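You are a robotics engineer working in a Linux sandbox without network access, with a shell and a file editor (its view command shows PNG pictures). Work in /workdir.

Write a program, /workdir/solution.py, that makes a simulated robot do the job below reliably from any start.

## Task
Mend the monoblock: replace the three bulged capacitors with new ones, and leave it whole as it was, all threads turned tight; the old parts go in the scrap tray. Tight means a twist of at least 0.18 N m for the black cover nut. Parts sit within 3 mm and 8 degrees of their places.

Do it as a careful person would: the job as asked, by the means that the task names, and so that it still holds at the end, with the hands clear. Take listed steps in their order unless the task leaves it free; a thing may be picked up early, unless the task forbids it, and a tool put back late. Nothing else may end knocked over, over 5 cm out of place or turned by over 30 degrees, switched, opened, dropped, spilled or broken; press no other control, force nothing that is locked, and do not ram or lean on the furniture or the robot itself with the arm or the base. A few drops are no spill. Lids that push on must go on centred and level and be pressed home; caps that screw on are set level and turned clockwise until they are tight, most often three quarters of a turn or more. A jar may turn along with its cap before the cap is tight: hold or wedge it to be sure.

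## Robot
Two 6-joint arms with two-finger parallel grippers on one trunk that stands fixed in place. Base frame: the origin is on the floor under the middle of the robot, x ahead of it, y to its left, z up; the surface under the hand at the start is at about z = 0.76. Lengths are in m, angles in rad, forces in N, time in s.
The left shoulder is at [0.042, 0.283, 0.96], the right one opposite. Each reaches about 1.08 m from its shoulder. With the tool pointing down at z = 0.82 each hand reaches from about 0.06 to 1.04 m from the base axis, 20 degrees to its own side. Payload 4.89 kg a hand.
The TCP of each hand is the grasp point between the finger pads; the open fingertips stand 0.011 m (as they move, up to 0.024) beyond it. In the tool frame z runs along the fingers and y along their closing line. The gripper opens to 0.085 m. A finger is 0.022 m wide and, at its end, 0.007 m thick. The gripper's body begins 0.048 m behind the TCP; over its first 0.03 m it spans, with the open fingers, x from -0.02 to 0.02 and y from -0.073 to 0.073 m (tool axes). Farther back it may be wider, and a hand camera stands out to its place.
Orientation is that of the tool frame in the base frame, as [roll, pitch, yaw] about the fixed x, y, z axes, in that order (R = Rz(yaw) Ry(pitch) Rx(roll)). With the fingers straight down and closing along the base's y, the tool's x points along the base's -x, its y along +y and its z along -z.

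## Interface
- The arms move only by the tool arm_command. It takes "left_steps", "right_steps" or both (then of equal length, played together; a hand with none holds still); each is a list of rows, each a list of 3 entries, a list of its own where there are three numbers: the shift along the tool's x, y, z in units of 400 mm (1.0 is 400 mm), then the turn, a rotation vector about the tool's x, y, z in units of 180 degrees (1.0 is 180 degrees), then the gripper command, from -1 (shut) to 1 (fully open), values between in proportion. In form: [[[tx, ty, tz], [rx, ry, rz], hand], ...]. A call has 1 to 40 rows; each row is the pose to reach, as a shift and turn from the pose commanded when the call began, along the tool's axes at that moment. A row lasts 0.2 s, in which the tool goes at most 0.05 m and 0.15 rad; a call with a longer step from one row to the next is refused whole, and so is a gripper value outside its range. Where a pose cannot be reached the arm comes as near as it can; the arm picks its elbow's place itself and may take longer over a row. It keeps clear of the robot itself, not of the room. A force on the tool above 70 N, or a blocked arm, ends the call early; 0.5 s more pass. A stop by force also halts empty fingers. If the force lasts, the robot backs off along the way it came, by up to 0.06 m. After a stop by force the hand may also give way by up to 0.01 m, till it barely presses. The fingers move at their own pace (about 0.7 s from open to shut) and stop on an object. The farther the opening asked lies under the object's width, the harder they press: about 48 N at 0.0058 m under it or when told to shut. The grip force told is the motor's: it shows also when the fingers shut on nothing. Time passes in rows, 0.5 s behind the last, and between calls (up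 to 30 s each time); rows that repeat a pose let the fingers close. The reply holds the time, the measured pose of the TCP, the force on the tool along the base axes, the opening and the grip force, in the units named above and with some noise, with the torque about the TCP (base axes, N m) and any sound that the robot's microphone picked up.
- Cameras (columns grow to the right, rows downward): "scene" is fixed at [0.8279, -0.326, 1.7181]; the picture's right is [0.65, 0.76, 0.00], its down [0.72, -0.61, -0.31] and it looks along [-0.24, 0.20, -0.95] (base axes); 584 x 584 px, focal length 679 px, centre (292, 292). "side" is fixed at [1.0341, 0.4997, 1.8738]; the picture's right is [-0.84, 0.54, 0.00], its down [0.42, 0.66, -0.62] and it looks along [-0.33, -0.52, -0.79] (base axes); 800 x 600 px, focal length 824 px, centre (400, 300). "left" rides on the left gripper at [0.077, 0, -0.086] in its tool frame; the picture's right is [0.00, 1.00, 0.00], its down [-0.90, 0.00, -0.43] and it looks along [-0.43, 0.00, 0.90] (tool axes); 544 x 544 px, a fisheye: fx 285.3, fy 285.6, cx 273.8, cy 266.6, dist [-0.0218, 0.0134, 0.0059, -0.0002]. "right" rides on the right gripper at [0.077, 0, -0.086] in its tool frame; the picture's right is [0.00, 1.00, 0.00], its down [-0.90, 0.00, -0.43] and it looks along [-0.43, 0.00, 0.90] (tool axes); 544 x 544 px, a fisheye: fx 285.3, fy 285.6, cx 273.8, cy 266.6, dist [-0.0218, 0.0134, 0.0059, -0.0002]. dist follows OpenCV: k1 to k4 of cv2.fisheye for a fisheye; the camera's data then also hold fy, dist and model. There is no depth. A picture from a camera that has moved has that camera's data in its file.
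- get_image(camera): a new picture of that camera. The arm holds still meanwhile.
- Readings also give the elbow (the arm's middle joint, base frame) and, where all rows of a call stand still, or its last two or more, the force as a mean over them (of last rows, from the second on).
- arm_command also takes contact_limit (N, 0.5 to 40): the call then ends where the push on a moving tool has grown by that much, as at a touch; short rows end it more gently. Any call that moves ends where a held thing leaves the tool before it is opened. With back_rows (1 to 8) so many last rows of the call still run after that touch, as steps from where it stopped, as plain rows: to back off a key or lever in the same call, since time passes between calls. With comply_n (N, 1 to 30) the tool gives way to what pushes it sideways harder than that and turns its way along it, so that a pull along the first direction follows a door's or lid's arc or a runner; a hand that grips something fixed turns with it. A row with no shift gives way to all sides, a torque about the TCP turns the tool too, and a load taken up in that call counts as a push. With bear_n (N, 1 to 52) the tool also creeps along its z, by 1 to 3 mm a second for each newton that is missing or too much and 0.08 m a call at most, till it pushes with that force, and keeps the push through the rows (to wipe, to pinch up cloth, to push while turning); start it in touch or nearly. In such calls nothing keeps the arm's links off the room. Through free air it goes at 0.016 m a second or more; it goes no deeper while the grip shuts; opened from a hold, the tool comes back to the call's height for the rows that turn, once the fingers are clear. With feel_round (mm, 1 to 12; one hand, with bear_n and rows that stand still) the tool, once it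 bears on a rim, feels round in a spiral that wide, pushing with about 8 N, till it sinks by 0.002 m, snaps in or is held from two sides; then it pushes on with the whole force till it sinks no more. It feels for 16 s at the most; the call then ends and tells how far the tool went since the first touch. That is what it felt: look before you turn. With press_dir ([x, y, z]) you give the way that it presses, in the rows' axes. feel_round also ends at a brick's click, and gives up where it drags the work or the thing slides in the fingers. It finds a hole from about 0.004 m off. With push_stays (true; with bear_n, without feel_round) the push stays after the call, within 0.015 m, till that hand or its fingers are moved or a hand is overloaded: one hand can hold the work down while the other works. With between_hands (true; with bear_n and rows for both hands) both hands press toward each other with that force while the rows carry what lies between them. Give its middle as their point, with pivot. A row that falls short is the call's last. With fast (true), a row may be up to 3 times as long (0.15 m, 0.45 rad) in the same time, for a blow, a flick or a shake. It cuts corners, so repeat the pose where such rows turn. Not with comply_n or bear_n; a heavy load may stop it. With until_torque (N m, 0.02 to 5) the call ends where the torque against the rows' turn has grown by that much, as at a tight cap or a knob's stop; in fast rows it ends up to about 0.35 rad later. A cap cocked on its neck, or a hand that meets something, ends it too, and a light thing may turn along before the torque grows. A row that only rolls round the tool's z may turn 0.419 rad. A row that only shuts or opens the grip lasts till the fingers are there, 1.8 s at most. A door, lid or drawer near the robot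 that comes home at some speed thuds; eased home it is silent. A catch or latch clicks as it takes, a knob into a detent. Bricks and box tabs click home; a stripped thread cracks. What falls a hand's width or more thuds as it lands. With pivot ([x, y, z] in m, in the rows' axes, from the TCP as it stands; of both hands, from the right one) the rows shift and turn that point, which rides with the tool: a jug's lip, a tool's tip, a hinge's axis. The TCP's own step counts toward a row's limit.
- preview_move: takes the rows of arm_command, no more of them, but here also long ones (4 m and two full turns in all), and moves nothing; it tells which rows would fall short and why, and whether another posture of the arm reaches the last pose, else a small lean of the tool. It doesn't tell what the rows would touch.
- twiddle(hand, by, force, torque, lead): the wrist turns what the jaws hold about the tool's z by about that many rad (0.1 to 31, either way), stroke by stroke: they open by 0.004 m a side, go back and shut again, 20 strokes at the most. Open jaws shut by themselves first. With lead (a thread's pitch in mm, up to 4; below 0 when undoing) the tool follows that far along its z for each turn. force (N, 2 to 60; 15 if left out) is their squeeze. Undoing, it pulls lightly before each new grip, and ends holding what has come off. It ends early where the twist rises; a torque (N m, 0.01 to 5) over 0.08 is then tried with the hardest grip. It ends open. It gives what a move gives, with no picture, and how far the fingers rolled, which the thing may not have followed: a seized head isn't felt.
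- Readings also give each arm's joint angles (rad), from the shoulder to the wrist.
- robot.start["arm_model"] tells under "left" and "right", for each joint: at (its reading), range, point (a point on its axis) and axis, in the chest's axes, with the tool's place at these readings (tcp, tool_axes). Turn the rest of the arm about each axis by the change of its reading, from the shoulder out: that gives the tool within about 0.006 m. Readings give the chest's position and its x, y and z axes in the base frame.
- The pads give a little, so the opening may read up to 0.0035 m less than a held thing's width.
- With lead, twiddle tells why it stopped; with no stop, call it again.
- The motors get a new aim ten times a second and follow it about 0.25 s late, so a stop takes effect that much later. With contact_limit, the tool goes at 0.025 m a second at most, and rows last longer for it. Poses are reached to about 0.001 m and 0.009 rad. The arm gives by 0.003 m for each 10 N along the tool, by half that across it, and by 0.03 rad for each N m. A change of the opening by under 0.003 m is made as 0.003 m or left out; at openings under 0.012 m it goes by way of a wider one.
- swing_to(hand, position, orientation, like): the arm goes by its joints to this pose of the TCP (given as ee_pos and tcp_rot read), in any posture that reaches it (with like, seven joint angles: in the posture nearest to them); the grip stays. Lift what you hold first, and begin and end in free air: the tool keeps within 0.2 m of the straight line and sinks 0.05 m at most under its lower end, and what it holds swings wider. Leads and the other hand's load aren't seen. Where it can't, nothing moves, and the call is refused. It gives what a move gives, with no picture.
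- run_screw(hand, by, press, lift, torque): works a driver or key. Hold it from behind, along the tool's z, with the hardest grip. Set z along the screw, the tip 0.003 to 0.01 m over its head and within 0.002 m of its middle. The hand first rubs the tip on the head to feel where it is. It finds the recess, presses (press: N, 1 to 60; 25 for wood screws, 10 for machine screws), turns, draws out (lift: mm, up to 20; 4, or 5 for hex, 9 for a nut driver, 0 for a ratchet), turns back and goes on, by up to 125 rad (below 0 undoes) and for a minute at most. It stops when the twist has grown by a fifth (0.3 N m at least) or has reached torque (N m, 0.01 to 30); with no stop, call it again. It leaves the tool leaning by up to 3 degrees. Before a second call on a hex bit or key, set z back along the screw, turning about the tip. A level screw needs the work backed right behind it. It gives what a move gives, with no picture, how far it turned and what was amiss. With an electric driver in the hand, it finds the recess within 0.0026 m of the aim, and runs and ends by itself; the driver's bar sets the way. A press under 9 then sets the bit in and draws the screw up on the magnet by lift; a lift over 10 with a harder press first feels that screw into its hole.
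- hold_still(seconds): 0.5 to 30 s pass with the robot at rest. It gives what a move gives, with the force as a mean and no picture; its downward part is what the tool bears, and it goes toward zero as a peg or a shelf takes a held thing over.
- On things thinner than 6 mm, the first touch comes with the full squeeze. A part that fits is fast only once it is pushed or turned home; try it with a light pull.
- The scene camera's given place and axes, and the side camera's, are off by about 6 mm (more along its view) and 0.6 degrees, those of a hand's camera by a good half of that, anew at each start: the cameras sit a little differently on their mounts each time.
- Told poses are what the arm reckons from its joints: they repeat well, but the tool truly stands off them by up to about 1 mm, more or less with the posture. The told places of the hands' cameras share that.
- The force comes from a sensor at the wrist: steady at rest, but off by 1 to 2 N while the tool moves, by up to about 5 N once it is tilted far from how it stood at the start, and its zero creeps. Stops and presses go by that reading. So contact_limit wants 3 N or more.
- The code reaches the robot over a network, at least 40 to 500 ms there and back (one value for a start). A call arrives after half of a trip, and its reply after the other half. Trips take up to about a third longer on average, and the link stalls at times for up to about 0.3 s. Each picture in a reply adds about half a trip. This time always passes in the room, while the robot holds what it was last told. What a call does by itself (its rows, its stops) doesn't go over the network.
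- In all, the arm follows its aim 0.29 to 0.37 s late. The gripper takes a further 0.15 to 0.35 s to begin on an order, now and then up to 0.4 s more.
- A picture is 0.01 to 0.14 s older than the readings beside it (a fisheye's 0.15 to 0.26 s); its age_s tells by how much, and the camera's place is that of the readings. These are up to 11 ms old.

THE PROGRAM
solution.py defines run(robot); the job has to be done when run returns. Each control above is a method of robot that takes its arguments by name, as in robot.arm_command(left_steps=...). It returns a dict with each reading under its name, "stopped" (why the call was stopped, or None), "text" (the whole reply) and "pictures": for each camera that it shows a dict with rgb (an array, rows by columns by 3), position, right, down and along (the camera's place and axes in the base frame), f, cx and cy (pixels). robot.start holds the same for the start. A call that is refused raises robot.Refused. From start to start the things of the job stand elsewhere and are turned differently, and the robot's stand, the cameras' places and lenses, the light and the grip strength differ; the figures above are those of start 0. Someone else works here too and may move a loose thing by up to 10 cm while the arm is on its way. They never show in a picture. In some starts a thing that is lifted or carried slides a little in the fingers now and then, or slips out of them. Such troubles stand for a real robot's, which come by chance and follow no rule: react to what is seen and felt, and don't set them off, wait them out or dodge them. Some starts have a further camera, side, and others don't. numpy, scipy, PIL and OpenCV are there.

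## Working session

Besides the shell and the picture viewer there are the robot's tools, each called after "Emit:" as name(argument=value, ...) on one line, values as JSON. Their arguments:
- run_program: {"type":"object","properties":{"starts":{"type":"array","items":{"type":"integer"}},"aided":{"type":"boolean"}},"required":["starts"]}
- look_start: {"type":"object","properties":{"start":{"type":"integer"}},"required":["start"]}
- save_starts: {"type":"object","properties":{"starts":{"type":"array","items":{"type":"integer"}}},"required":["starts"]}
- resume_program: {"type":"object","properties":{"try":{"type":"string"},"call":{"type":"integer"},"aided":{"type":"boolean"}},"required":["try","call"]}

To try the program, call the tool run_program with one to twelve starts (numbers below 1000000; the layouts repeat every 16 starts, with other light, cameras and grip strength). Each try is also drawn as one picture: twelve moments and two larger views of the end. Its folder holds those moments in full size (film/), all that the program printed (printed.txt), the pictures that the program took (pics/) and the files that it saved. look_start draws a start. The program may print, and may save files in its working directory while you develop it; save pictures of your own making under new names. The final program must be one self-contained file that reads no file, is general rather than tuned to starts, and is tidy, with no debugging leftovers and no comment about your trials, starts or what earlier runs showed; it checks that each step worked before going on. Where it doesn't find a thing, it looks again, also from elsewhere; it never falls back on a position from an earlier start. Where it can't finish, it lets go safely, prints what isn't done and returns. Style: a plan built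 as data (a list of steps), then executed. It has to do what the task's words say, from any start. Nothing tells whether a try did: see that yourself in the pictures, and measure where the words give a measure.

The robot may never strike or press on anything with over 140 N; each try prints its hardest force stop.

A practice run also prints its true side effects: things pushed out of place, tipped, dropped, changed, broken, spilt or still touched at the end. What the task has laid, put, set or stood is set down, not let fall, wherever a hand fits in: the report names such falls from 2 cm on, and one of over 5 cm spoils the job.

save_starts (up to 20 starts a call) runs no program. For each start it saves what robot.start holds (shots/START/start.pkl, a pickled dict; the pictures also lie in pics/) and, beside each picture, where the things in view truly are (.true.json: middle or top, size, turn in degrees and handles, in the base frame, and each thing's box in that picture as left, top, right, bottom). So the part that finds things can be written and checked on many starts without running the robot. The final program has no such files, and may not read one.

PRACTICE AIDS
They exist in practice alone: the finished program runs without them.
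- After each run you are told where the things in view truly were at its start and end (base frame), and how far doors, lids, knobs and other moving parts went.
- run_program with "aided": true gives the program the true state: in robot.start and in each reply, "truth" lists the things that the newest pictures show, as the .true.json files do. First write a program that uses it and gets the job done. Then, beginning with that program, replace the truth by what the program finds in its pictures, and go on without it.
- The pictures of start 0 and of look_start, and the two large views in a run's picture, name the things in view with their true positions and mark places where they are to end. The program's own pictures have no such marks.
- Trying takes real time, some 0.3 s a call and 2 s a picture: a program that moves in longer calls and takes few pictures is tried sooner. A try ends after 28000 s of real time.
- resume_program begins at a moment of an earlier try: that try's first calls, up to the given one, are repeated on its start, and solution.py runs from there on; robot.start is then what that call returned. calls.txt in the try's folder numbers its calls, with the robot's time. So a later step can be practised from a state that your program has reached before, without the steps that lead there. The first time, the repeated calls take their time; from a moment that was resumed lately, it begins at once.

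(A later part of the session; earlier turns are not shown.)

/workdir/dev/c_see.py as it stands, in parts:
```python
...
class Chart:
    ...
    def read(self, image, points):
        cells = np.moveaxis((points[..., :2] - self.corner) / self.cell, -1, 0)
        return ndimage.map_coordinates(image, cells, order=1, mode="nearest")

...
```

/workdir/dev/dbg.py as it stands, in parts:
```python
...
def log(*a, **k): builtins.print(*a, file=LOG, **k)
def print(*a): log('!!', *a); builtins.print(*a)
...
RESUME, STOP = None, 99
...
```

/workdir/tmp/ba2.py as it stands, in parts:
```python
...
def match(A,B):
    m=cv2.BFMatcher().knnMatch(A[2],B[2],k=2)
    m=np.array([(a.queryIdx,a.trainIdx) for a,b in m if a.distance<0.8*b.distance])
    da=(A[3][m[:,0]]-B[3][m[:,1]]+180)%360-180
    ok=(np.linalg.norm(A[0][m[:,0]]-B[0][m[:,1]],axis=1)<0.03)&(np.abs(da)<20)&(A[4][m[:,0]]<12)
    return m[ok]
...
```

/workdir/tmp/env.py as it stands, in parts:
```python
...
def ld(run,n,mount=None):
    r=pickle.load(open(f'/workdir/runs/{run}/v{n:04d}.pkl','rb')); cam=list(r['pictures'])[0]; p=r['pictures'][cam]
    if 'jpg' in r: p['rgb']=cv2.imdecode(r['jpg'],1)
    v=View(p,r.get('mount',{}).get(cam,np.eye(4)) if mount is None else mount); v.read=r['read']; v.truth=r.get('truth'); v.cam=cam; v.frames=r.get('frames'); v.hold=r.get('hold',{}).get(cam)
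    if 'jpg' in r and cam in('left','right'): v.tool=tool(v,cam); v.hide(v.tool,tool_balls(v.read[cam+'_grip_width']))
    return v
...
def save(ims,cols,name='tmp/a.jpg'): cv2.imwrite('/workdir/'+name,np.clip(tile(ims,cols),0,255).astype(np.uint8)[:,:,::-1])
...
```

```bash
cd /workdir; cat tmp/env.py; ls runs | tail -8; ls runs/014_start0 | head -30; wc runs/014_start*/log.txt; cut -c1-210 runs/014_start0/log.txt | sed -n 1,200p
```

```text
import pickle,glob,sys,time,json,os
for f in os.environ.get('PARTS','a_core b_hand c_see d_space e_things f_skills g_job h_run').split():
    if os.path.exists(f'/workdir/dev/{f}.py'): exec(compile(open(f'/workdir/dev/{f}.py').read(),f'dev/{f}.py','exec'))
np.set_printoptions(precision=4,suppress=True,linewidth=170)
def ld(run,n,mount=None):
    r=pickle.load(open(f'/workdir/runs/{run}/v{n:04d}.pkl','rb')); cam=list(r['pictures'])[0]; p=r['pictures'][cam]
    if 'jpg' in r: p['rgb']=cv2.imdecode(r['jpg'],1)
    v=View(p,r.get('mount',{}).get(cam,np.eye(4)) if mount is None else mount); v.read=r['read']; v.truth=r.get('truth'); v.cam=cam; v.frames=r.get('frames'); v.hold=r.get('hold',{}).get(cam)
    if 'jpg' in r and cam in('left','right'): v.tool=tool(v,cam); v.hide(v.tool,tool_balls(v.read[cam+'_grip_width']))
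    return v
def nums(run): return [int(f[-8:-4]) for f in sorted(glob.glob(f'/workdir/runs/{run}/v*.pkl'))]
def tool(v,s): return pose(v.read[s+'_ee_pos'],Rotation.from_euler('xyz',v.read[s+'_tcp_rot']).as_matrix())
def tile(ims,cols):
    h=max(i.shape[0] for i in ims); w=max(i.shape[1] for i in ims)
    ims=[cv2.copyMakeBorder(i,0,h-i.shape[0],0,w-i.shape[1],0) for i in ims]
    while len(ims)%cols: ims.append(np.zeros_like(ims[0]))
    return np.vstack([np.hstack(ims[i:i+cols]) for i in range(0,len(ims),cols)])
def save(ims,cols,name='tmp/a.jpg'): cv2.imwrite('/workdir/'+name,np.clip(tile(ims,cols),0,255).astype(np.uint8)[:,:,::-1])
def survey(s):
    M=pickle.load(open('/workdir/tmp/mounts.pkl','rb')); run=f'013_start{s}'
    vs=[ld(run,n) for n in nums(run)]
    for v in vs: v.frame=v.told@M[s,v.cam]; v.hide(tool(v,v.cam),tool_balls(0.085))
    T={}
    for v in vs:
        for t in v.truth: T[t['name'],tuple(t.get('centre',t.get('top')))]=t
    return vs,list(T.values())
ALL=(1,2,4,7,8,9,10,11,12,13,14,15)
def draw(v,parts,frame,half=60,scale=4,at=None):
    c=v.pixels(frame[:3,3] if at is None else at); im=cv2.resize(cv2.getRectSubPix(v.rgb,(2*half,2*half),tuple(c.astype(float))),None,fx=scale,fy=scale,interpolation=cv2.INTER_CUBIC)
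    for p in parts:
        for u in v.pixels(carry(frame,p.contour(carry(inverse(frame),v.eye))[0])):
            q=((u-c+half)*scale-0.5); cv2.circle(im,(int(round(q[0])),int(round(q[1]))),1,(255,255,0),-1)
    return im
013_start15
013_start2
013_start4
013_start7
013_start8
013_start9
014_start0
014_start11
calls.txt
film
film.png
log.txt
pics
printed.txt
solution.py
state00.pkl
state01.pkl
state02.pkl
state03.pkl
state04.pkl
state05.pkl
state06.pkl
state07.pkl
state08.pkl
v0001.pkl
v0002.pkl
v0003.pkl
v0004.pkl
v0007.pkl
v0009.pkl
v0011.pkl
v0013.pkl
v0015.pkl
v0017.pkl
v0019.pkl
v0021.pkl
v0024.pkl
v0026.pkl
   869  12677  68239 runs/014_start0/log.txt
   670   9979  53376 runs/014_start11/log.txt
  1539  22656 121615 total
== step 0 find the monoblock call 0
   [1] pic scene
   [2] pic side
   [3] pic right
   [4] pic left
== step 1 look the bench over call 4
   [5] 2.2 R n5 0.5000 -0.4495 1.0499 y-0.001 F 0.4 0.0 -0.3 Tz -0.01 w 0.0853 0.0  
   [6] 3.5 L n3 0.6793 0.2649 0.9587 y-0.000 F -0.3 -0.1 0.0 Tz 0.02 w 0.0853 0.0  
   [7] pic left
   [8] 5.3 L n5 0.6616 0.1139 0.9561 y-0.101 F -0.7 2.0 -0.4 Tz -0.14 w 0.0853 0.1  
   [9] pic left
   [10] 7.7 L n8 0.6705 -0.0237 0.9510 y-0.798 F -0.7 -0.4 -1.4 Tz 0.0 w 0.0853 0.1  
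   [11] pic left
   [12] 10.1 L n8 0.7301 0.1603 0.9506 y-1.400 F -0.6 -0.2 1.3 Tz 0.02 w 0.0853 0.1  
   [13] pic left
   [14] 12.7 L n9 0.7377 0.0838 0.9536 y-1.702 F -1.0 0.6 -2.4 Tz -0.04 w 0.0853 0.1  
   [15] pic left
   [16] 15.4 L n10 0.8276 0.0278 0.9220 y-2.797 F -1.2 2.1 -0.4 Tz -0.14 w 0.0853 0.1  
   [17] pic left
   [18] 17.4 L n6 0.7796 0.2071 0.9309 y-2.699 F -0.5 0.1 -0.4 Tz 0.02 w 0.0853 0.0  
   [19] pic left
   [20] 19.6 L n7 0.6846 0.3377 0.9470 y-2.001 F -0.4 -1.0 0.0 Tz 0.0 w 0.0853 0.1  
   [21] pic left
   [22] 25.0 L n16 0.4995 0.4501 1.0501 y0.004 F 0.1 -0.8 -0.1 Tz -0.01 w 0.0853 0.0  
   [23] 27.1 R n7 0.6798 -0.2744 0.9590 y-0.001 F 0.2 -0.5 -0.3 Tz 0.0 w 0.0853 0.1  
   [24] pic right
   [25] 28.9 R n5 0.6601 -0.1246 0.9563 y0.098 F 1.3 -1.1 -0.5 Tz 0.13 w 0.0853 0.1  
   [26] pic right
   [27] 31.3 R n8 0.6688 0.0130 0.9524 y0.801 F 0.0 -0.3 -0.1 Tz -0.03 w 0.0853 0.1  
   [28] pic right
   [29] 33.7 R n8 0.7314 -0.1704 0.9507 y1.404 F 1.3 -0.9 -0.2 Tz 0.09 w 0.0853 0.2  
   [30] pic right
   [31] 36.3 R n9 0.7393 -0.0935 0.9549 y1.699 F -0.4 0.3 -0.6 Tz 0.04 w 0.0853 0.2  
   [32] pic right
   [33] 39.3 R n10 0.8290 -0.0354 0.9236 y2.800 F 0.9 -0.5 -0.3 Tz 0.09 w 0.0853 0.1  
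   [34] pic right
   [35] 41.3 R n6 0.7832 -0.2158 0.9320 y2.704 F 0.6 -0.3 -0.2 Tz 0.02 w 0.0853 0.0  
   [36] pic right
   [37] 43.5 R n7 0.6898 -0.3486 0.9473 y1.997 F 0.8 0.3 0.2 Tz 0.02 w 0.0853 0.2  
   [38] pic right
== step 2 unscrew a cover nut call 38
   nut_work cover nut<0.7380 -0.0935 0.8485 y-0.0 z[0. 0. 1.]> -> (right 0.0000 2.8000) 
   [39] 59.6 R n7 0.7375 -0.0931 0.9024 y2.453 F -0.1 0.0 -0.4 Tz 0.0 w 0.0853 0.1  
   [40] pic right
   [41] 61.6 R n6 0.7380 -0.0931 0.9023 y0.446 F 0.6 -0.2 0.1 Tz -0.01 w 0.0853 0.1  
   [42] pic right
   [43] 63.6 R n6 0.7380 -0.0932 0.9024 y-1.552 F 0.4 0.0 0.2 Tz 0.0 w 0.0853 0.0  
   [44] pic right
   locate right cover<0.7385 -0.0105 0.8024 y0.1 z[0. 0. 1.]> [ 0.    -0.083  0.06 ] -> (view view view) 
   [45] 66.0 R n7 0.7388 -0.0924 0.9164 y-2.352 F 0.4 -0.3 -0.3 Tz -0.01 w 0.0353 0.0  
   [46] pic right
   unmoved cover nut<0.7386 -0.0929 0.8488 y0.1 z[0. 0. 1.]> -> True 
   [47] 67.5 R n2 0.7388 -0.0924 0.8983 y-2.350 F 0.9 -0.2 0.6 Tz 0.0 w 0.0353 0.1 {'contact_limit': 5} 
   [48] 68.6 R n2 0.7382 -0.0932 0.8983 y-2.350 F 0.6 -0.5 0.2 Tz 0.0 w 0.0353 0.1  
   [49] 69.7 R n2 0.7393 -0.0930 0.8985 y-2.350 F 0.1 0.0 0.1 Tz -0.01 w 0.0353 0.0  
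   [50] 70.8 R n2 0.7387 -0.0922 0.8987 y-2.350 F 0.1 -0.2 -0.3 Tz 0.0 w 0.0353 0.0  
   [51] 73.1 R n8 0.7386 -0.0924 0.8763 y-2.350 F 0.0 0.0 0.5 Tz 0.01 w 0.0353 0.1 {'contact_limit': 4.0} 
   [52] 75.0 R n1 0.7387 -0.0925 0.8763 y-2.350 F 0.1 -0.5 0.3 Tz 0.0 w 0.0232 46.6  
   [53] 78.5 R n14 0.7387 -0.0930 0.8772 y-3.036 F 0.0 0.0 0.0 Tz -0.03 w 0.0232 46.5  
   [54] 79.6 R n2 0.7387 -0.0930 0.8772 y-3.036 F 0.5 0.4 -0.2 Tz 0.02 w 0.0232 46.1  
   [55] 80.8 R n3 0.7387 -0.0930 0.8772 y-3.036 F 0.2 0.3 -8.2 Tz 0.0 w 0.0232 46.0  
   [56] 82.6 R n1 0.7387 -0.0930 0.8772 y-3.036 F 0.0 -0.5 0.1 Tz 0.01 w 0.0232 46.6  
   holds_fast right -> True 
   [57] 84.8 R n1 0.7386 -0.0928 0.8783 y-3.036 F 0.1 -0.1 -0.3 Tz 0.0 w 0.0332 0.1  
   [58] 88.2 R n14 0.7388 -0.0932 0.8776 y-2.352 F 0.2 -0.4 -0.2 Tz 0.01 w 0.0332 0.0  
   [59] 90.4 R n1 0.7386 -0.0929 0.8777 y-2.352 F 0.0 0.5 -0.3 Tz 0.02 w 0.0239 46.3  
   [60] 93.9 R n14 0.7384 -0.0930 0.8788 y-3.036 F -0.1 0.0 0.2 Tz -0.01 w 0.0239 46.7  
   [61] 95.0 R n2 0.7384 -0.0930 0.8788 y-3.034 F 0.2 -0.2 0.0 Tz 0.01 w 0.0239 46.6  
   [62] 96.3 R n3 0.7384 -0.0930 0.8788 y-3.034 F -0.4 -0.3 -5.4 Tz 0.01 w 0.0239 46.2  
   [63] 97.2 R n1 0.7384 -0.0930 0.8788 y-3.034 F -0.5 -0.5 0.1 Tz 0.02 w 0.0239 46.8  
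   holds_fast right -> True 
   [64] 98.5 R n1 0.7384 -0.0930 0.8788 y-3.034 F 0.0 -0.5 0.1 Tz 0.01 w 0.0325 0.0  
   [65] 102.0 R n14 0.7383 -0.0932 0.8787 y-2.353 F 0.2 0.2 -0.1 Tz 0.0 w 0.0329 0.1  
   [66] 103.9 R n1 0.7382 -0.0930 0.8788 y-2.353 F -0.1 0.0 0.2 Tz 0.0 w 0.0239 47.0  
   [67] 107.4 R n14 0.7380 -0.0930 0.8795 y-3.036 F 0.3 0.1 -0.1 Tz -0.02 w 0.0239 46.2  
   [68] 108.5 R n2 0.7380 -0.0930 0.8795 y-3.034 F 0.4 0.5 -0.3 Tz -0.01 w 0.0239 46.5  
   [69] 109.8 R n3 0.7381 -0.0930 0.8795 y-3.034 F 0.6 0.5 -5.6 Tz 0.0 w 0.0239 46.6  
   [70] 110.7 R n1 0.7381 -0.0930 0.8795 y-3.034 F -0.5 0.2 -0.1 Tz 0.0 w 0.0239 46.7  
   holds_fast right -> True 
   [71] 112.0 R n1 0.7381 -0.0930 0.8796 y-3.034 F 0.4 0.1 -0.3 Tz 0.01 w 0.0329 0.1  
   [72] 115.5 R n14 0.7382 -0.0929 0.8794 y-2.355 F 0.0 -0.1 -0.2 Tz 0.0 w 0.0329 0.0  
   [73] 117.6 R n1 0.7382 -0.0929 0.8795 y-2.355 F 0.3 0.2 0.0 Tz 0.02 w 0.0232 47.0  
   [74] 121.0 R n14 0.7380 -0.0930 0.8805 y-3.032 F 0.3 0.2 0.2 Tz -0.04 w 0.0232 46.1  
   [75] 122.1 R n2 0.7380 -0.0930 0.8805 y-3.034 F 0.1 0.5 0.3 Tz 0.01 w 0.0232 45.8  
   [76] 123.4 R n3 0.7380 -0.0930 0.8805 y-3.032 F 0.0 0.6 -5.7 Tz 0.01 w 0.0232 46.7  
   [77] 124.3 R n1 0.7380 -0.0930 0.8805 y-3.032 F -1.0 0.1 0.1 Tz 0.01 w 0.0232 46.2  
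   holds_fast right -> True 
   [78] 125.6 R n1 0.7380 -0.0930 0.8805 y-3.032 F 0.3 0.6 -0.1 Tz 0.0 w 0.0332 0.0  
   [79] 129.1 R n14 0.7384 -0.0927 0.8803 y-2.355 F 0.0 -0.2 -0.4 Tz 0.0 w 0.0332 0.0  
   [80] 131.2 R n1 0.7384 -0.0926 0.8804 y-2.355 F 0.2 -0.3 -0.3 Tz -0.01 w 0.0236 46.8  
   [81] 134.7 R n14 0.7385 -0.0930 0.8814 y-3.035 F 0.6 0.2 -0.2 Tz -0.01 w 0.0236 45.7  
   [82] 135.7 R n2 0.7385 -0.0930 0.8814 y-3.035 F 0.1 0.4 0.4 Tz 0.03 w 0.0236 46.6  
   [83] 137.0 R n3 0.7385 -0.0930 0.8814 y-3.035 F 0.6 -0.1 -5.1 Tz 0.01 w 0.0236 45.8  
   [84] 137.9 R n1 0.7385 -0.0930 0.8814 y-3.035 F -0.6 -0.3 0.0 Tz 0.01 w 0.0236 46.3  
   holds_fast right -> True 
   [85] 139.2 R n1 0.7385 -0.0930 0.8814 y-3.035 F 0.5 -0.2 -0.1 Tz 0.01 w 0.0335 0.1  
   [86] 142.8 R n14 0.7384 -0.0930 0.8812 y-2.352 F 0.3 -0.6 0.2 Tz 0.0 w 0.0335 0.1  
   [87] 144.7 R n1 0.7382 -0.0928 0.8814 y-2.353 F 0.1 -0.2 0.4 Tz 0.0 w 0.0239 46.6  
   [88] 148.2 R n14 0.7384 -0.0929 0.8820 y-3.035 F 0.3 0.2 0.1 Tz -0.03 w 0.0239 46.5  
   [89] 149.2 R n2 0.7384 -0.0929 0.8820 y-3.035 F 0.5 0.5 -0.1 Tz 0.02 w 0.0239 46.7  
   [90] 150.5 R n3 0.7384 -0.0929 0.8821 y-3.035 F -0.2 -0.1 -5.7 Tz 0.02 w 0.0239 46.9  
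   [91] 151.4 R n1 0.7384 -0.0929 0.8820 y-3.035 F -0.1 -0.3 -0.4 Tz 0.02 w 0.0239 46.1  
   holds_fast right -> True 
   [92] 152.7 R n1 0.7384 -0.0929 0.8821 y-3.035 F 0.8 -0.3 -0.2 Tz 0.0 w 0.0329 0.1  
   [93] 156.2 R n14 0.7384 -0.0930 0.8818 y-2.351 F 0.4 0.1 -0.2 Tz 0.01 w 0.0329 0.1  
   [94] 158.4 R n1 0.7383 -0.0929 0.8819 y-2.350 F 0.4 0.4 0.0 Tz 0.03 w 0.0236 46.5  
   [95] 161.8 R n14 0.7380 -0.0928 0.8827 y-3.034 F 0.4 -0.2 0.2 Tz 0.0 w 0.0236 46.1  
   [96] 162.9 R n2 0.7380 -0.0928 0.8827 y-3.036 F 0.3 -0.1 0.1 Tz -0.01 w 0.0236 45.9  
   [97] 164.2 R n3 0.7381 -0.0930 0.8857 y-3.036 F 0.3 -0.5 -0.4 Tz 0.0 w 0.0236 46.0  
   holds_fast right -> False 
   [98] 165.5 R n3 0.7386 -0.0923 0.8979 y-3.036 F 0.5 -0.4 -0.2 Tz -0.01 w 0.0236 45.8 {'contact_limit': 15} 
   [99] 174.9 R n40 0.8713 -0.1098 0.8969 y-2.088 F -0.1 -0.5 0.0 Tz 0.01 w 0.0236 46.1  
   [100] 177.0 R n7 0.8773 -0.1110 0.8130 y-2.351 F 0.3 -0.3 0.3 Tz 0.01 w 0.0236 45.9  
   [101] pic right
   hold cover nut match 0.43 shift [-1.77  0.02 -0.26] turn [ 0.   0.1 -0. ]
   [102] 178.0 R n1 0.8786 -0.1094 0.8128 y-2.351 F 0.7 -0.2 0.0 Tz 0.02 w 0.0236 45.9  
   [103] 179.7 R n5 0.8787 -0.1095 0.7929 y-2.351 F 0.1 0.2 0.3 Tz 0.0 w 0.0236 46.1 {'contact_limit': 5} 
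   [104] 180.8 R n2 0.8786 -0.1095 0.7929 y-2.351 F 0.3 0.3 0.0 Tz 0.01 w 0.0236 46.2  
   [105] 181.9 R n2 0.8802 -0.1094 0.7918 y-2.351 F 0.3 0.0 -0.1 Tz 0.0 w 0.0236 46.3  
   [106] 182.9 R n2 0.8788 -0.1095 0.7927 y-2.351 F 0.4 -0.1 -0.5 Tz -0.01 w 0.0236 45.9  
   [107] 184.6 R n9 0.8790 -0.1095 0.7890 y-2.351 F 0.4 -0.1 0.4 Tz 0.02 w 0.0236 46.3 {'contact_limit': 3.0} ["stopped in row 6 (right hand): the force on the tool changed by as much as was asked; the commande
   lower right <0.8776 -0.1110 0.7602 y0.0 z[0. 0. 1.]> -> 0.0016 
   [108] 185.5 R n1 0.8790 -0.1095 0.7890 y-2.351 F 0.1 -0.5 0.0 Tz 0.01 w 0.0236 46.3  
   [109] 186.8 R n1 0.8790 -0.1095 0.7890 y-2.351 F 0.1 0.0 0.2 Tz 0.01 w 0.0353 0.0  
   [110] 188.0 R n3 0.8786 -0.1097 0.8288 y-2.351 F 0.4 -0.5 -0.6 Tz 0.0 w 0.0353 0.1  
   [111] pic right
   unmoved cover nut<0.8776 -0.1110 0.7602 y0.0 z[0. 0. 1.]> -> True 
== step 3 unscrew a cover nut call 111
   nut_work cover nut<0.7384 0.0725 0.8484 y0.1 z[0. 0. 1.]> -> (left 0.0000 2.8000) 
   [112] 192.8 R n19 0.4998 -0.4506 1.0495 y-0.002 F 0.8 0.4 0.0 Tz 0.01 w 0.0353 0.0  
   [113] 196.1 L n13 0.7387 0.0735 0.9019 y1.532 F 0.0 0.1 -0.5 Tz 0.0 w 0.0853 0.1  
   [114] pic left
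   [115] 198.1 L n6 0.7386 0.0733 0.9016 y-0.472 F 0.0 -0.3 0.6 Tz 0.01 w 0.0853 0.1  
   [116] pic left
   [117] 200.1 L n6 0.7388 0.0734 0.9023 y-2.468 F -0.1 -0.5 0.8 Tz 0.0 w 0.0853 0.1  
   [118] pic left
   locate left cover<0.7381 -0.0101 0.8028 y0.1 z[0. 0. 1.]> [0.    0.083 0.06 ] -> (view view view) 
   [119] 202.4 L n7 0.7387 0.0733 0.9150 y3.013 F -0.2 -0.8 -0.6 Tz 0.01 w 0.0347 0.1  
   [120] pic left
   unmoved cover nut<0.7380 0.0727 0.8481 y0.1 z[-0.  0.  1.]> -> True 
   [121] 203.6 L n2 0.7387 0.0731 0.9160 y3.014 F -0.5 -0.2 -0.7 Tz 0.01 w 0.0347 0.0  
   [122] 205.0 L n2 0.7383 0.0732 0.8976 y3.013 F -0.7 -0.1 0.6 Tz 0.01 w 0.0347 0.0 {'contact_limit': 5} 
   [123] 206.1 L n2 0.7379 0.0725 0.8976 y3.013 F -0.4 -0.1 0.1 Tz 0.01 w 0.0347 0.0  
   [124] 207.2 L n2 0.7384 0.0733 0.8979 y3.014 F -0.3 -0.4 0.3 Tz 0.03 w 0.0347 0.1  
   [125] 208.3 L n2 0.7384 0.0732 0.8980 y3.014 F -0.5 -0.3 0.0 Tz 0.03 w 0.0347 0.1  
   [126] 210.6 L n8 0.7380 0.0722 0.8757 y3.014 F 0.1 -0.1 0.0 Tz 0.04 w 0.0347 0.1 {'contact_limit': 4.0} 
   [127] 212.5 L n1 0.7380 0.0727 0.8758 y3.013 F 0.3 -0.2 0.1 Tz -0.03 w 0.0236 46.9  
   [128] 216.0 L n14 0.7379 0.0729 0.8767 y2.330 F -1.5 3.1 0.2 Tz 0.0 w 0.0236 46.3  
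   [129] 217.1 L n2 0.7380 0.0729 0.8767 y2.332 F -2.0 2.4 0.5 Tz 0.01 w 0.0236 46.8  
   [130] 218.4 L n3 0.7380 0.0728 0.8767 y2.329 F -0.2 -1.1 -5.1 Tz 0.04 w 0.0236 46.7  
   [131] 219.2 L n1 0.7379 0.0728 0.8767 y2.329 F -1.3 -0.7 -0.3 Tz 0.0 w 0.0236 46.6  
   holds_fast left -> True 
   [132] 220.7 L n1 0.7380 0.0728 0.8768 y2.329 F -0.2 -0.7 0.0 Tz 0.01 w 0.0335 0.1  
   [133] 224.2 L n14 0.7384 0.0724 0.8765 y3.015 F -0.7 -0.2 0.2 Tz 0.01 w 0.0335 0.1  
   [134] 226.1 L n1 0.7384 0.0725 0.8766 y3.015 F 1.6 1.8 0.4 Tz 0.0 w 0.0239 46.0  
   [135] 229.6 L n14 0.7381 0.0723 0.8772 y2.330 F -0.4 -0.5 1.1 Tz 0.0 w 0.0239 46.4  
   [136] 230.7 L n2 0.7381 0.0723 0.8772 y2.330 F 0.0 -0.3 0.4 Tz 0.05 w 0.0239 46.7  
   [137] 232.0 L n3 0.7381 0.0723 0.8772 y2.330 F -0.3 -0.8 -7.9 Tz 0.04 w 0.0239 46.9  
   [138] 232.9 L n1 0.7381 0.0723 0.8772 y2.330 F -1.5 -0.5 0.4 Tz 0.04 w 0.0239 45.8  
   holds_fast left -> True 
   [139] 234.1 L n1 0.7382 0.0723 0.8773 y2.330 F -0.2 -0.7 0.4 Tz 0.02 w 0.0329 0.0  
   [140] 237.6 L n14 0.7382 0.0723 0.8772 y3.013 F -0.3 -0.7 0.0 Tz 0.01 w 0.0329 0.2  
   [141] 239.6 L n1 0.7381 0.0725 0.8774 y3.013 F -0.1 0.1 0.4 Tz 0.03 w 0.0236 46.2  
   [142] 243.1 L n14 0.7381 0.0725 0.8784 y2.330 F 0.0 -1.0 0.0 Tz 0.0 w 0.0236 47.0  
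   [143] 244.2 L n2 0.7381 0.0725 0.8784 y2.330 F 0.0 -1.0 0.4 Tz 0.04 w 0.0236 46.1  
   [144] 245.4 L n3 0.7381 0.0725 0.8784 y2.330 F -0.2 -1.3 -5.5 Tz 0.05 w 0.0236 46.6  
   [145] 246.3 L n1 0.7381 0.0725 0.8784 y2.330 F -0.9 -0.9 0.1 Tz 0.02 w 0.0236 46.3  
   holds_fast left -> True 
   [146] 247.6 L n1 0.7381 0.0725 0.8785 y2.330 F -0.1 -1.0 -0.1 Tz 0.02 w 0.0332 0.1  
   [147] 251.1 L n14 0.7380 0.0724 0.8783 y3.011 F -0.6 -1.3 -0.1 Tz 0.01 w 0.0332 0.0  
   [148] 253.0 L n1 0.7380 0.0725 0.8785 y3.011 F -0.5 -0.6 0.1 Tz -0.01 w 0.0236 46.2  
   [149] 256.4 L n14 0.7379 0.0729 0.8794 y2.332 F -0.6 -0.7 0.3 Tz -0.02 w 0.0236 46.1  
   [150] 257.5 L n2 0.7379 0.0728 0.8794 y2.330 F 0.0 -0.9 -0.2 Tz -0.01 w 0.0236 45.9  
   [151] 258.8 L n3 0.7379 0.0728 0.8794 y2.330 F -0.6 -0.7 -6.0 Tz -0.03 w 0.0236 46.5  
   [152] 259.7 L n1 0.7379 0.0728 0.8794 y2.330 F -1.3 -0.8 -0.3 Tz -0.02 w 0.0236 46.3  
   holds_fast left -> True 
   [153] 261.0 L n1 0.7379 0.0728 0.8795 y2.330 F 0.0 -0.5 -0.2 Tz 0.01 w 0.0332 0.0  
   [154] 264.4 L n14 0.7378 0.0727 0.8793 y3.011 F -0.1 -0.6 -0.5 Tz 0.01 w 0.0332 0.1  
   [155] 266.8 L n1 0.7378 0.0729 0.8794 y3.009 F 0.1 0.1 -0.6 Tz 0.02 w 0.0239 46.2  
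   [156] 270.2 L n14 0.7380 0.0729 0.8801 y2.332 F -0.8 -0.9 0.3 Tz -0.01 w 0.0239 46.5  
   [157] 271.3 L n2 0.7380 0.0729 0.8801 y2.330 F -0.7 -0.6 0.5 Tz 0.02 w 0.0239 46.8  
   [158] 272.6 L n3 0.7380 0.0729 0.8801 y2.330 F -0.3 -0.6 -5.2 Tz 0.02 w 0.0239 46.8  
   [159] 273.5 L n1 0.7380 0.0729 0.8801 y2.330 F -1.2 -0.4 0.1 Tz 0.03 w 0.0239 46.5  
   holds_fast left -> True 
   [160] 274.8 L n1 0.7380 0.0729 0.8802 y2.330 F -0.4 -0.8 0.1 Tz 0.02 w 0.0329 0.0  
   [161] 278.2 L n14 0.7379 0.0729 0.8801 y3.009 F -0.4 0.2 0.4 Tz 0.01 w 0.0329 0.1  
   [162] 280.4 L n1 0.7385 0.0726 0.8803 y3.009 F 1.7 2.4 0.2 Tz 0.04 w 0.0236 46.7  
   [163] 283.8 L n14 0.7384 0.0723 0.8813 y2.329 F -0.2 0.5 0.5 Tz -0.02 w 0.0236 46.4  
   [164] 284.9 L n2 0.7384 0.0723 0.8813 y2.327 F -0.3 0.4 0.2 Tz 0.02 w 0.0236 46.8  
   [165] 286.2 L n3 0.7384 0.0723 0.8813 y2.327 F -0.9 -0.4 -5.4 Tz 0.02 w 0.0236 46.9  
   [166] 287.1 L n1 0.7384 0.0723 0.8813 y2.327 F -1.4 0.0 0.5 Tz 0.02 w 0.0236 46.5  
   holds_fast left -> True 
   [167] 288.4 L n1 0.7384 0.0723 0.8813 y2.327 F -0.6 -0.1 0.4 Tz 0.0 w 0.0335 0.0  
   [168] 291.9 L n14 0.7381 0.0722 0.8812 y3.013 F -0.1 -0.4 0.5 Tz -0.01 w 0.0335 0.1  
   [169] 294.1 L n1 0.7384 0.0726 0.8813 y3.011 F 0.6 -0.1 -0.4 Tz -0.02 w 0.0232 46.2  
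   [170] 297.6 L n14 0.7379 0.0726 0.8822 y2.332 F -0.6 -1.1 -0.1 Tz 0.02 w 0.0232 45.9  
   [171] 298.7 L n2 0.7378 0.0726 0.8822 y2.330 F -0.5 -1.3 0.0 Tz 0.01 w 0.0232 45.9  
   [172] 300.0 L n3 0.7378 0.0727 0.8837 y2.330 F -0.3 -0.6 -0.7 Tz 0.02 w 0.0232 46.1  
   holds_fast left -> False 
   [173] 301.3 L n3 0.7380 0.0726 0.8966 y2.330 F -0.5 -0.6 -0.1 Tz 0.0 w 0.0232 46.0 {'contact_limit': 15} 
```

```bash
cd /workdir; cat > tmp/lg.sh <<'E'
#!/bin/bash
# lg.sh run from to  (compact log)
awk -v a=$2 -v b=$3 '{ if (match($0,/^   \[[0-9]+\]/)) { n=substr($0,5,RLENGTH-5)+0 } if (n>=a && n<=b) print }' /workdir/runs/$1/log.txt | grep -v '\] pic' | sed -E "s/^ +//; s/\['contact_limit'/[cl/; s/'contact_limit'/cl/; s/\[.stopped in row ([0-9]+) \([a-z]+ hand\): (.{0,40}).*/STOP\1 \2/; s/ z\[[-0. ]*1\.\]//g" | cut -c1-${4:-150}
E
chmod +x tmp/lg.sh; grep -nE '^==|^!!' runs/014_start0/log.txt | cut -c1-120; tmp/lg.sh 014_start0 185 300 | grep -vE '^\[.*n2 ' | head -90
```

```text
1:== step 0 find the monoblock call 0
6:== step 1 look the bench over call 4
41:== step 2 unscrew a cover nut call 38
128:== step 3 unscrew a cover nut call 111
216:== step 4 lift off the cover call 185
251:== step 5 lift off the hold-down bar call 213
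293:== step 6 put the hold-down bar back call 246
331:== step 7 put the cover back call 277
368:!! put the cover back: the chassis is not to be seen
405:!! put the cover back: the chassis is not to be seen
442:!! put the cover back: the chassis is not to be seen
479:== step 8 screw a cover nut tight call 415
588:!! screw a cover nut tight: a cover nut does not take its thread
702:!! screw a cover nut tight: a cover nut does not take its thread
811:!! screw a cover nut tight: a cover nut is not tight on the cover
837:!! screw a cover nut tight: a cover nut is not tight on the cover
866:!! screw a cover nut tight: a cover nut is not tight on the cover
869:!! LEFT 3 t 1157.5
unmoved cover nut<0.7376 0.1290 0.7722 y-90.0> -> True 
== step 4 lift off the cover call 185
[186] 319.0 L n8 0.7384 -0.0101 0.9087 y1.437 F -0.4 -0.5 0.4 Tz 0.01 w 0.0853 0.0  
[188] 321.0 L n6 0.7386 -0.0100 0.9089 y-0.566 F -0.5 -0.7 0.1 Tz 0.01 w 0.0853 0.1  
[190] 322.9 L n6 0.7387 -0.0099 0.9090 y-2.561 F 0.1 0.1 -0.7 Tz 0.01 w 0.0853 0.0  
locate left cover<0.7380 -0.0104 0.8023 y0.1> -> (view view view) 
choose cover<0.7380 -0.0104 0.8023 y0.1> arr arr -> (left <0.0000 0.0000 0.0750 y-90.0> 0.0250) cpu 0.0
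[192] 330.4 L n32 0.7389 -0.0097 0.9173 y1.575 F -0.3 -0.8 -0.5 Tz 0.0 w 0.0251 0.1  
unmoved cover<0.7380 -0.0104 0.8023 y0.1> -> True 
[199] 338.5 L n8 0.7372 -0.0099 0.8778 y1.575 F 0.4 0.0 0.2 Tz 0.02 w 0.0251 0.0 {cl: 4.0} 
[200] 340.0 L n1 0.7373 -0.0099 0.8780 y1.575 F -0.3 0.0 1.0 Tz 0.0 w 0.0121 32.6  
[201] 344.0 L n17 0.7377 -0.0100 0.9430 y1.575 F -0.2 0.1 -3.4 Tz -0.01 w 0.0121 32.1 {cl: 15} 
[202] 348.9 L n19 0.7167 0.2494 0.8728 y0.007 F -0.7 -0.3 -3.6 Tz 0.03 w 0.0121 32.0  
hold cover match 0.91 shift [-0.12 -0.08 -0.43] turn [-0.01  0.05 -0.03]
[204] 349.8 L n1 0.7167 0.2495 0.8730 y0.007 F -0.5 -0.3 -3.4 Tz 0.03 w 0.0121 31.8  
[205] 351.5 L n5 0.7169 0.2495 0.8531 y0.007 F 0.3 -0.1 -2.5 Tz 0.02 w 0.0121 32.4 {cl: 5} 
[209] 356.6 L n9 0.7178 0.2497 0.8480 y0.007 F -0.1 -0.9 -2.3 Tz 0.02 w 0.0121 32.3 {cl: 3.0} STOP6 the force on the tool changed by as much
lower left <0.7176 0.2490 0.7722 y-89.8> -> 0.0006 
[210] 357.4 L n1 0.7180 0.2497 0.8480 y0.007 F 0.3 -0.7 -2.5 Tz 0.01 w 0.0121 32.6  
[211] 358.7 L n1 0.7180 0.2497 0.8480 y0.007 F 0.8 -0.7 0.6 Tz 0.03 w 0.0245 0.1  
[212] 360.0 L n3 0.7182 0.2499 0.8879 y0.007 F -0.4 -0.5 0.0 Tz 0.01 w 0.0245 0.1  
unmoved cover<0.7176 0.2490 0.7722 y-89.8> -> True 
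== step 5 lift off the hold-down bar call 213
[214] 363.4 L n12 0.7606 -0.0103 0.8912 y1.454 F -0.4 -0.3 0.1 Tz 0.01 w 0.0849 0.0  
[216] 365.4 L n6 0.7610 -0.0103 0.8916 y-0.554 F -0.3 -0.1 -0.5 Tz 0.0 w 0.0849 0.0  
[218] 367.4 L n6 0.7610 -0.0104 0.8917 y-2.551 F -0.3 -0.3 0.2 Tz 0.01 w 0.0849 0.1  
locate left hold-down bar<0.7593 -0.0107 0.8273 y0.1> -> (view view view) 
choose hold-down bar<0.7593 -0.0107 0.8273 y0.1> arr arr -> (left <0.0000 0.0000 0.0312 y90.0> 0.0210) cpu 0.0
[220] 371.6 L n9 0.7606 -0.0106 0.8981 y-1.566 F 0.2 -0.6 -0.5 Tz -0.01 w 0.0211 0.1  
unmoved hold-down bar<0.7593 -0.0107 0.8273 y0.1> -> True 
[227] 379.7 L n8 0.7593 -0.0103 0.8586 y-1.566 F -0.9 -0.4 1.0 Tz 0.01 w 0.0211 0.0 {cl: 4.0} 
[228] 381.4 L n1 0.7592 -0.0103 0.8586 y-1.568 F -0.4 -0.3 0.6 Tz 0.0 w 0.0081 47.4  
[229] 383.1 L n5 0.7595 -0.0104 0.8786 y-1.566 F -0.2 0.1 -0.3 Tz -0.01 w 0.0081 48.2 {cl: 15} 
[230] 386.0 L n9 0.8875 0.2204 0.8222 y-1.569 F -2.2 -0.3 11.5 Tz -0.04 w 0.0081 47.7  
hold hold-down bar match 0.82 shift [ 0.28 -0.1   0.06] turn [-0.01 -0.24 -0.06]
[232] 387.0 L n1 0.8873 0.2202 0.8222 y-1.562 F -2.0 1.1 11.6 Tz -0.05 w 0.0081 48.2  
[233] 388.1 L n4 0.8874 0.2202 0.8210 y-1.562 F 0.1 -0.2 0.3 Tz 0.01 w 0.0081 48.1 {cl: 5} STOP3 the force on the tool changed by as much
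lower left <0.8876 0.2190 0.7602 y0.3> -> 0.0294 
[234] 389.0 L n1 0.8879 0.2198 0.8458 y-1.562 F 0.0 -0.8 -1.0 Tz -0.01 w 0.0081 47.5  
[235] 393.4 L n18 0.9275 0.2386 0.8167 y0.006 F -0.4 -0.5 0.1 Tz 0.0 w 0.0081 48.1  
hold hold-down bar match 0.78 shift [-0.26 -0.1   0.14] turn [-0.01 -0.35 -0.05]
[237] 394.4 L n1 0.9275 0.2386 0.8168 y0.006 F -0.4 -0.6 0.1 Tz -0.01 w 0.0081 48.0  
[238] 395.9 L n4 0.9276 0.2388 0.7963 y0.006 F -0.4 -0.3 0.0 Tz 0.01 w 0.0081 47.9 {cl: 5} 
[242] 400.5 L n9 0.9267 0.2394 0.7954 y0.006 F 0.0 -1.2 -0.5 Tz 0.01 w 0.0081 47.9 {cl: 3.0} STOP4 the force on the tool changed by as much
lower left <0.9276 0.2390 0.7602 y90.3> -> 0.0037 
[243] 401.4 L n1 0.9269 0.2393 0.7956 y0.006 F -0.1 -1.1 -0.4 Tz 0.01 w 0.0081 48.2  
[244] 402.7 L n1 0.9268 0.2393 0.7956 y0.006 F 0.0 -1.2 -0.3 Tz 0.0 w 0.0195 0.1  
[245] 403.9 L n3 0.9277 0.2388 0.8357 y0.006 F -0.4 0.1 0.1 Tz 0.0 w 0.0195 0.2  
unmoved hold-down bar<0.9276 0.2390 0.7602 y90.3> -> True 
== step 6 put the hold-down bar back call 246
[247] 407.3 L n12 0.7606 -0.0115 0.8957 y1.452 F -0.1 -0.2 -0.1 Tz 0.01 w 0.0853 0.1  
[249] 409.3 L n6 0.7607 -0.0113 0.8956 y-0.550 F -0.1 -0.5 -0.4 Tz 0.0 w 0.0853 0.1  
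[251] 411.3 L n6 0.7605 -0.0116 0.8957 y-2.550 F -1.0 -0.7 0.1 Tz 0.0 w 0.0853 0.0  
locate left chassis<0.7381 -0.0099 0.7730 y-0.0> [0.022 0.    0.022] -> (view view view) 
[253] 414.2 L n8 0.9278 0.2390 0.8394 y-2.205 F -0.9 -1.1 -0.2 Tz 0.0 w 0.0853 0.1  
[255] 416.2 L n6 0.9285 0.2387 0.8392 y-0.201 F 0.1 -0.2 0.2 Tz 0.01 w 0.0853 0.1  
[257] 418.2 L n6 0.9284 0.2387 0.8389 y1.796 F -0.2 -0.2 0.0 Tz 0.02 w 0.0853 0.1  
locate left hold-down bar<0.9268 0.2389 0.7615 y90.4> -> (view view view) 
choose hold-down bar<0.9268 0.2389 0.7615 y90.4> arr arr -> (left <0.0000 0.0000 0.0312 y90.0> 0.0210) cpu 0.0
[259] 423.9 L n19 0.9274 0.2387 0.8326 y0.011 F -0.5 -0.9 0.0 Tz 0.02 w 0.0211 0.1  
unmoved hold-down bar<0.9268 0.2389 0.7615 y90.4> -> True 
[265] 431.0 L n8 0.9268 0.2394 0.7919 y0.011 F 0.3 -0.9 0.9 Tz 0.02 w 0.0211 0.0 {cl: 4.0} 
[266] 432.5 L n1 0.9268 0.2394 0.7920 y0.011 F 0.4 -0.7 0.9 Tz 0.02 w 0.0081 47.6  
[267] 434.1 L n5 0.9269 0.2395 0.8123 y0.011 F -0.8 -0.6 0.1 Tz -0.01 w 0.0081 48.0 {cl: 15} 
[268] 438.8 L n19 0.7608 -0.0101 0.8818 y-1.564 F -0.2 -0.5 0.2 Tz 0.0 w 0.0081 47.6  
hold hold-down bar match 0.86 shift [ 0.22 -0.06  0.09] turn [-0.   -0.16 -0.03]
[270] 440.0 L n1 0.7608 -0.0101 0.8819 y-1.564 F -0.2 -0.3 0.3 Tz 0.0 w 0.0081 48.2  
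[271] 441.2 L n3 0.7610 -0.0101 0.8710 y-1.564 F -0.8 -0.8 0.6 Tz 0.0 w 0.0081 47.5 {cl: 5} 
[274] 446.3 L n14 0.7598 -0.0104 0.8574 y-1.564 F -0.6 -0.4 0.6 Tz 0.02 w 0.0081 47.9 {cl: 3.0} STOP12 the force on the tool changed by as much
lower left <0.7601 -0.0099 0.8270 y-0.0> 0.0080 -> -0.0002 
[275] 447.2 L n1 0.7598 -0.0104 0.8574 y-1.564 F -0.7 -0.2 0.6 Tz 0.03 w 0.0081 47.9  
[276] 448.5 L n1 0.7599 -0.0104 0.8577 y-1.571 F -0.6 -0.2 0.5 Tz 0.01 w 0.0195 0.0  
[277] 449.8 L n3 0.7597 -0.0102 0.8976 y-1.571 F -0.9 0.2 -0.4 Tz 0.01 w 0.0195 0.0  
== step 7 put the cover back call 277
[278] 452.6 L n9 0.7387 -0.0099 0.8955 y-2.563 F -0.2 0.0 -0.5 Tz 0.03 w 0.0853 0.1  
[280] 454.5 L n6 0.7386 -0.0099 0.8958 y-0.559 F -0.7 0.0 0.5 Tz 0.01 w 0.0853 0.1  
[282] 456.5 L n6 0.7387 -0.0099 0.8951 y1.438 F -0.3 -0.4 0.7 Tz 0.01 w 0.0853 0.1  
[284] 458.3 L n3 0.7383 -0.0095 0.9649 y1.437 F -0.4 0.2 0.1 Tz 0.01 w 0.0853 0.0  
[286] 460.3 L n6 0.7383 -0.0096 0.9652 y-0.566 F -0.5 0.0 0.6 Tz 0.02 w 0.0853 0.1  
[288] 462.3 L n6 0.7384 -0.0096 0.9652 y-2.560 F -0.7 -0.2 0.5 Tz 0.01 w 0.0853 0.0  
[290] 464.2 L n3 0.7389 -0.0097 0.8953 y-2.562 F -0.4 0.0 0.5 Tz 0.02 w 0.0853 0.0  
[292] 466.2 L n6 0.7390 -0.0098 0.8955 y-0.564 F -0.7 -0.4 0.3 Tz 0.01 w 0.0853 0.1  
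[294] 468.2 L n6 0.7389 -0.0097 0.8950 y1.438 F -0.8 -0.4 0.4 Tz 0.0 w 0.0853 0.0  
[296] 470.0 L n3 0.7388 -0.0098 0.9653 y1.435 F -0.6 -0.5 -0.3 Tz 0.01 w 0.0853 0.1  
[298] 472.0 L n6 0.7389 -0.0098 0.9652 y-0.566 F -0.3 0.2 0.5 Tz 0.02 w 0.0853 0.0  
[300] 474.0 L n6 0.7390 -0.0101 0.9657 y-2.561 F 0.2 -0.3 -0.2 Tz 0.02 w 0.0853 0.1  
```

```bash
cd /workdir; cat > tmp/t1.py <<'E'
exec(open('tmp/env.py').read())
r='014_start0'
ims=[ld(r,n).rgb for n in (231,245,279,281,283,285)]
save(ims,3)
v=ld(r,231)
for t in v.truth: print(t['name'],t.get('centre',t.get('top')),t.get('size'),t.get('turn'))
E
python3 tmp/t1.py
```

```text
Traceback (most recent call last):
  File "/workdir/tmp/t1.py", line 3, in <module>
    ims=[ld(r,n).rgb for n in (231,245,279,281,283,285)]
         ~~^^^^^
  File "<string>", line 6, in ld
FileNotFoundError: [Errno 2] No such file or directory: '/workdir/runs/014_start0/v0245.pkl'
```

```bash
cd /workdir; sed -i 's/(231,245,279/(231,246,279/' tmp/t1.py; python3 tmp/t1.py
```

```text
clamp bar [0.887, 0.22, 0.798] [0.152, 0.018, 0.017] None
finned cover [0.718, 0.25, 0.805] [0.2, 0.13, 0.066] None
new capacitor [0.645, -0.253, 0.785] [0.025, 0.025, 0.037] None
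new capacitor [0.845, -0.19, 0.778] [0.025, 0.025, 0.037] None
new capacitor [0.646, -0.161, 0.785] [0.025, 0.025, 0.037] None
black cover nut [0.738, 0.129, 0.779] [0.024, 0.024, 0.014] None
black cover nut [0.879, -0.11, 0.767] [0.024, 0.024, 0.014] None
bulged capacitor [0.76, 0.032, 0.806] [0.025, 0.025, 0.037] None
bulged capacitor [0.76, -0.01, 0.806] [0.025, 0.025, 0.037] None
scrap tray [0.723, -0.342, 0.776] [0.086, 0.14] None
cross screwdriver [0.94, 0.19, 0.775] [0.204, 0.034, 0.031] None
flat screwdriver [0.95, 0.135, 0.775] [0.214, 0.034, 0.031] None
steel parts dish [0.92, 0.37, 0.781] [0.15, 0.146, 0.042] None
pliers [0.94, 0.042, 0.768] [0.173, 0.04, 0.016] None
old timer board [1.075, 0.2, 0.764] [0.06, 0.04, 0.009] None
capacitor [1.135, 0.275, 0.775] [0.016, 0.016, 0.022] None
```

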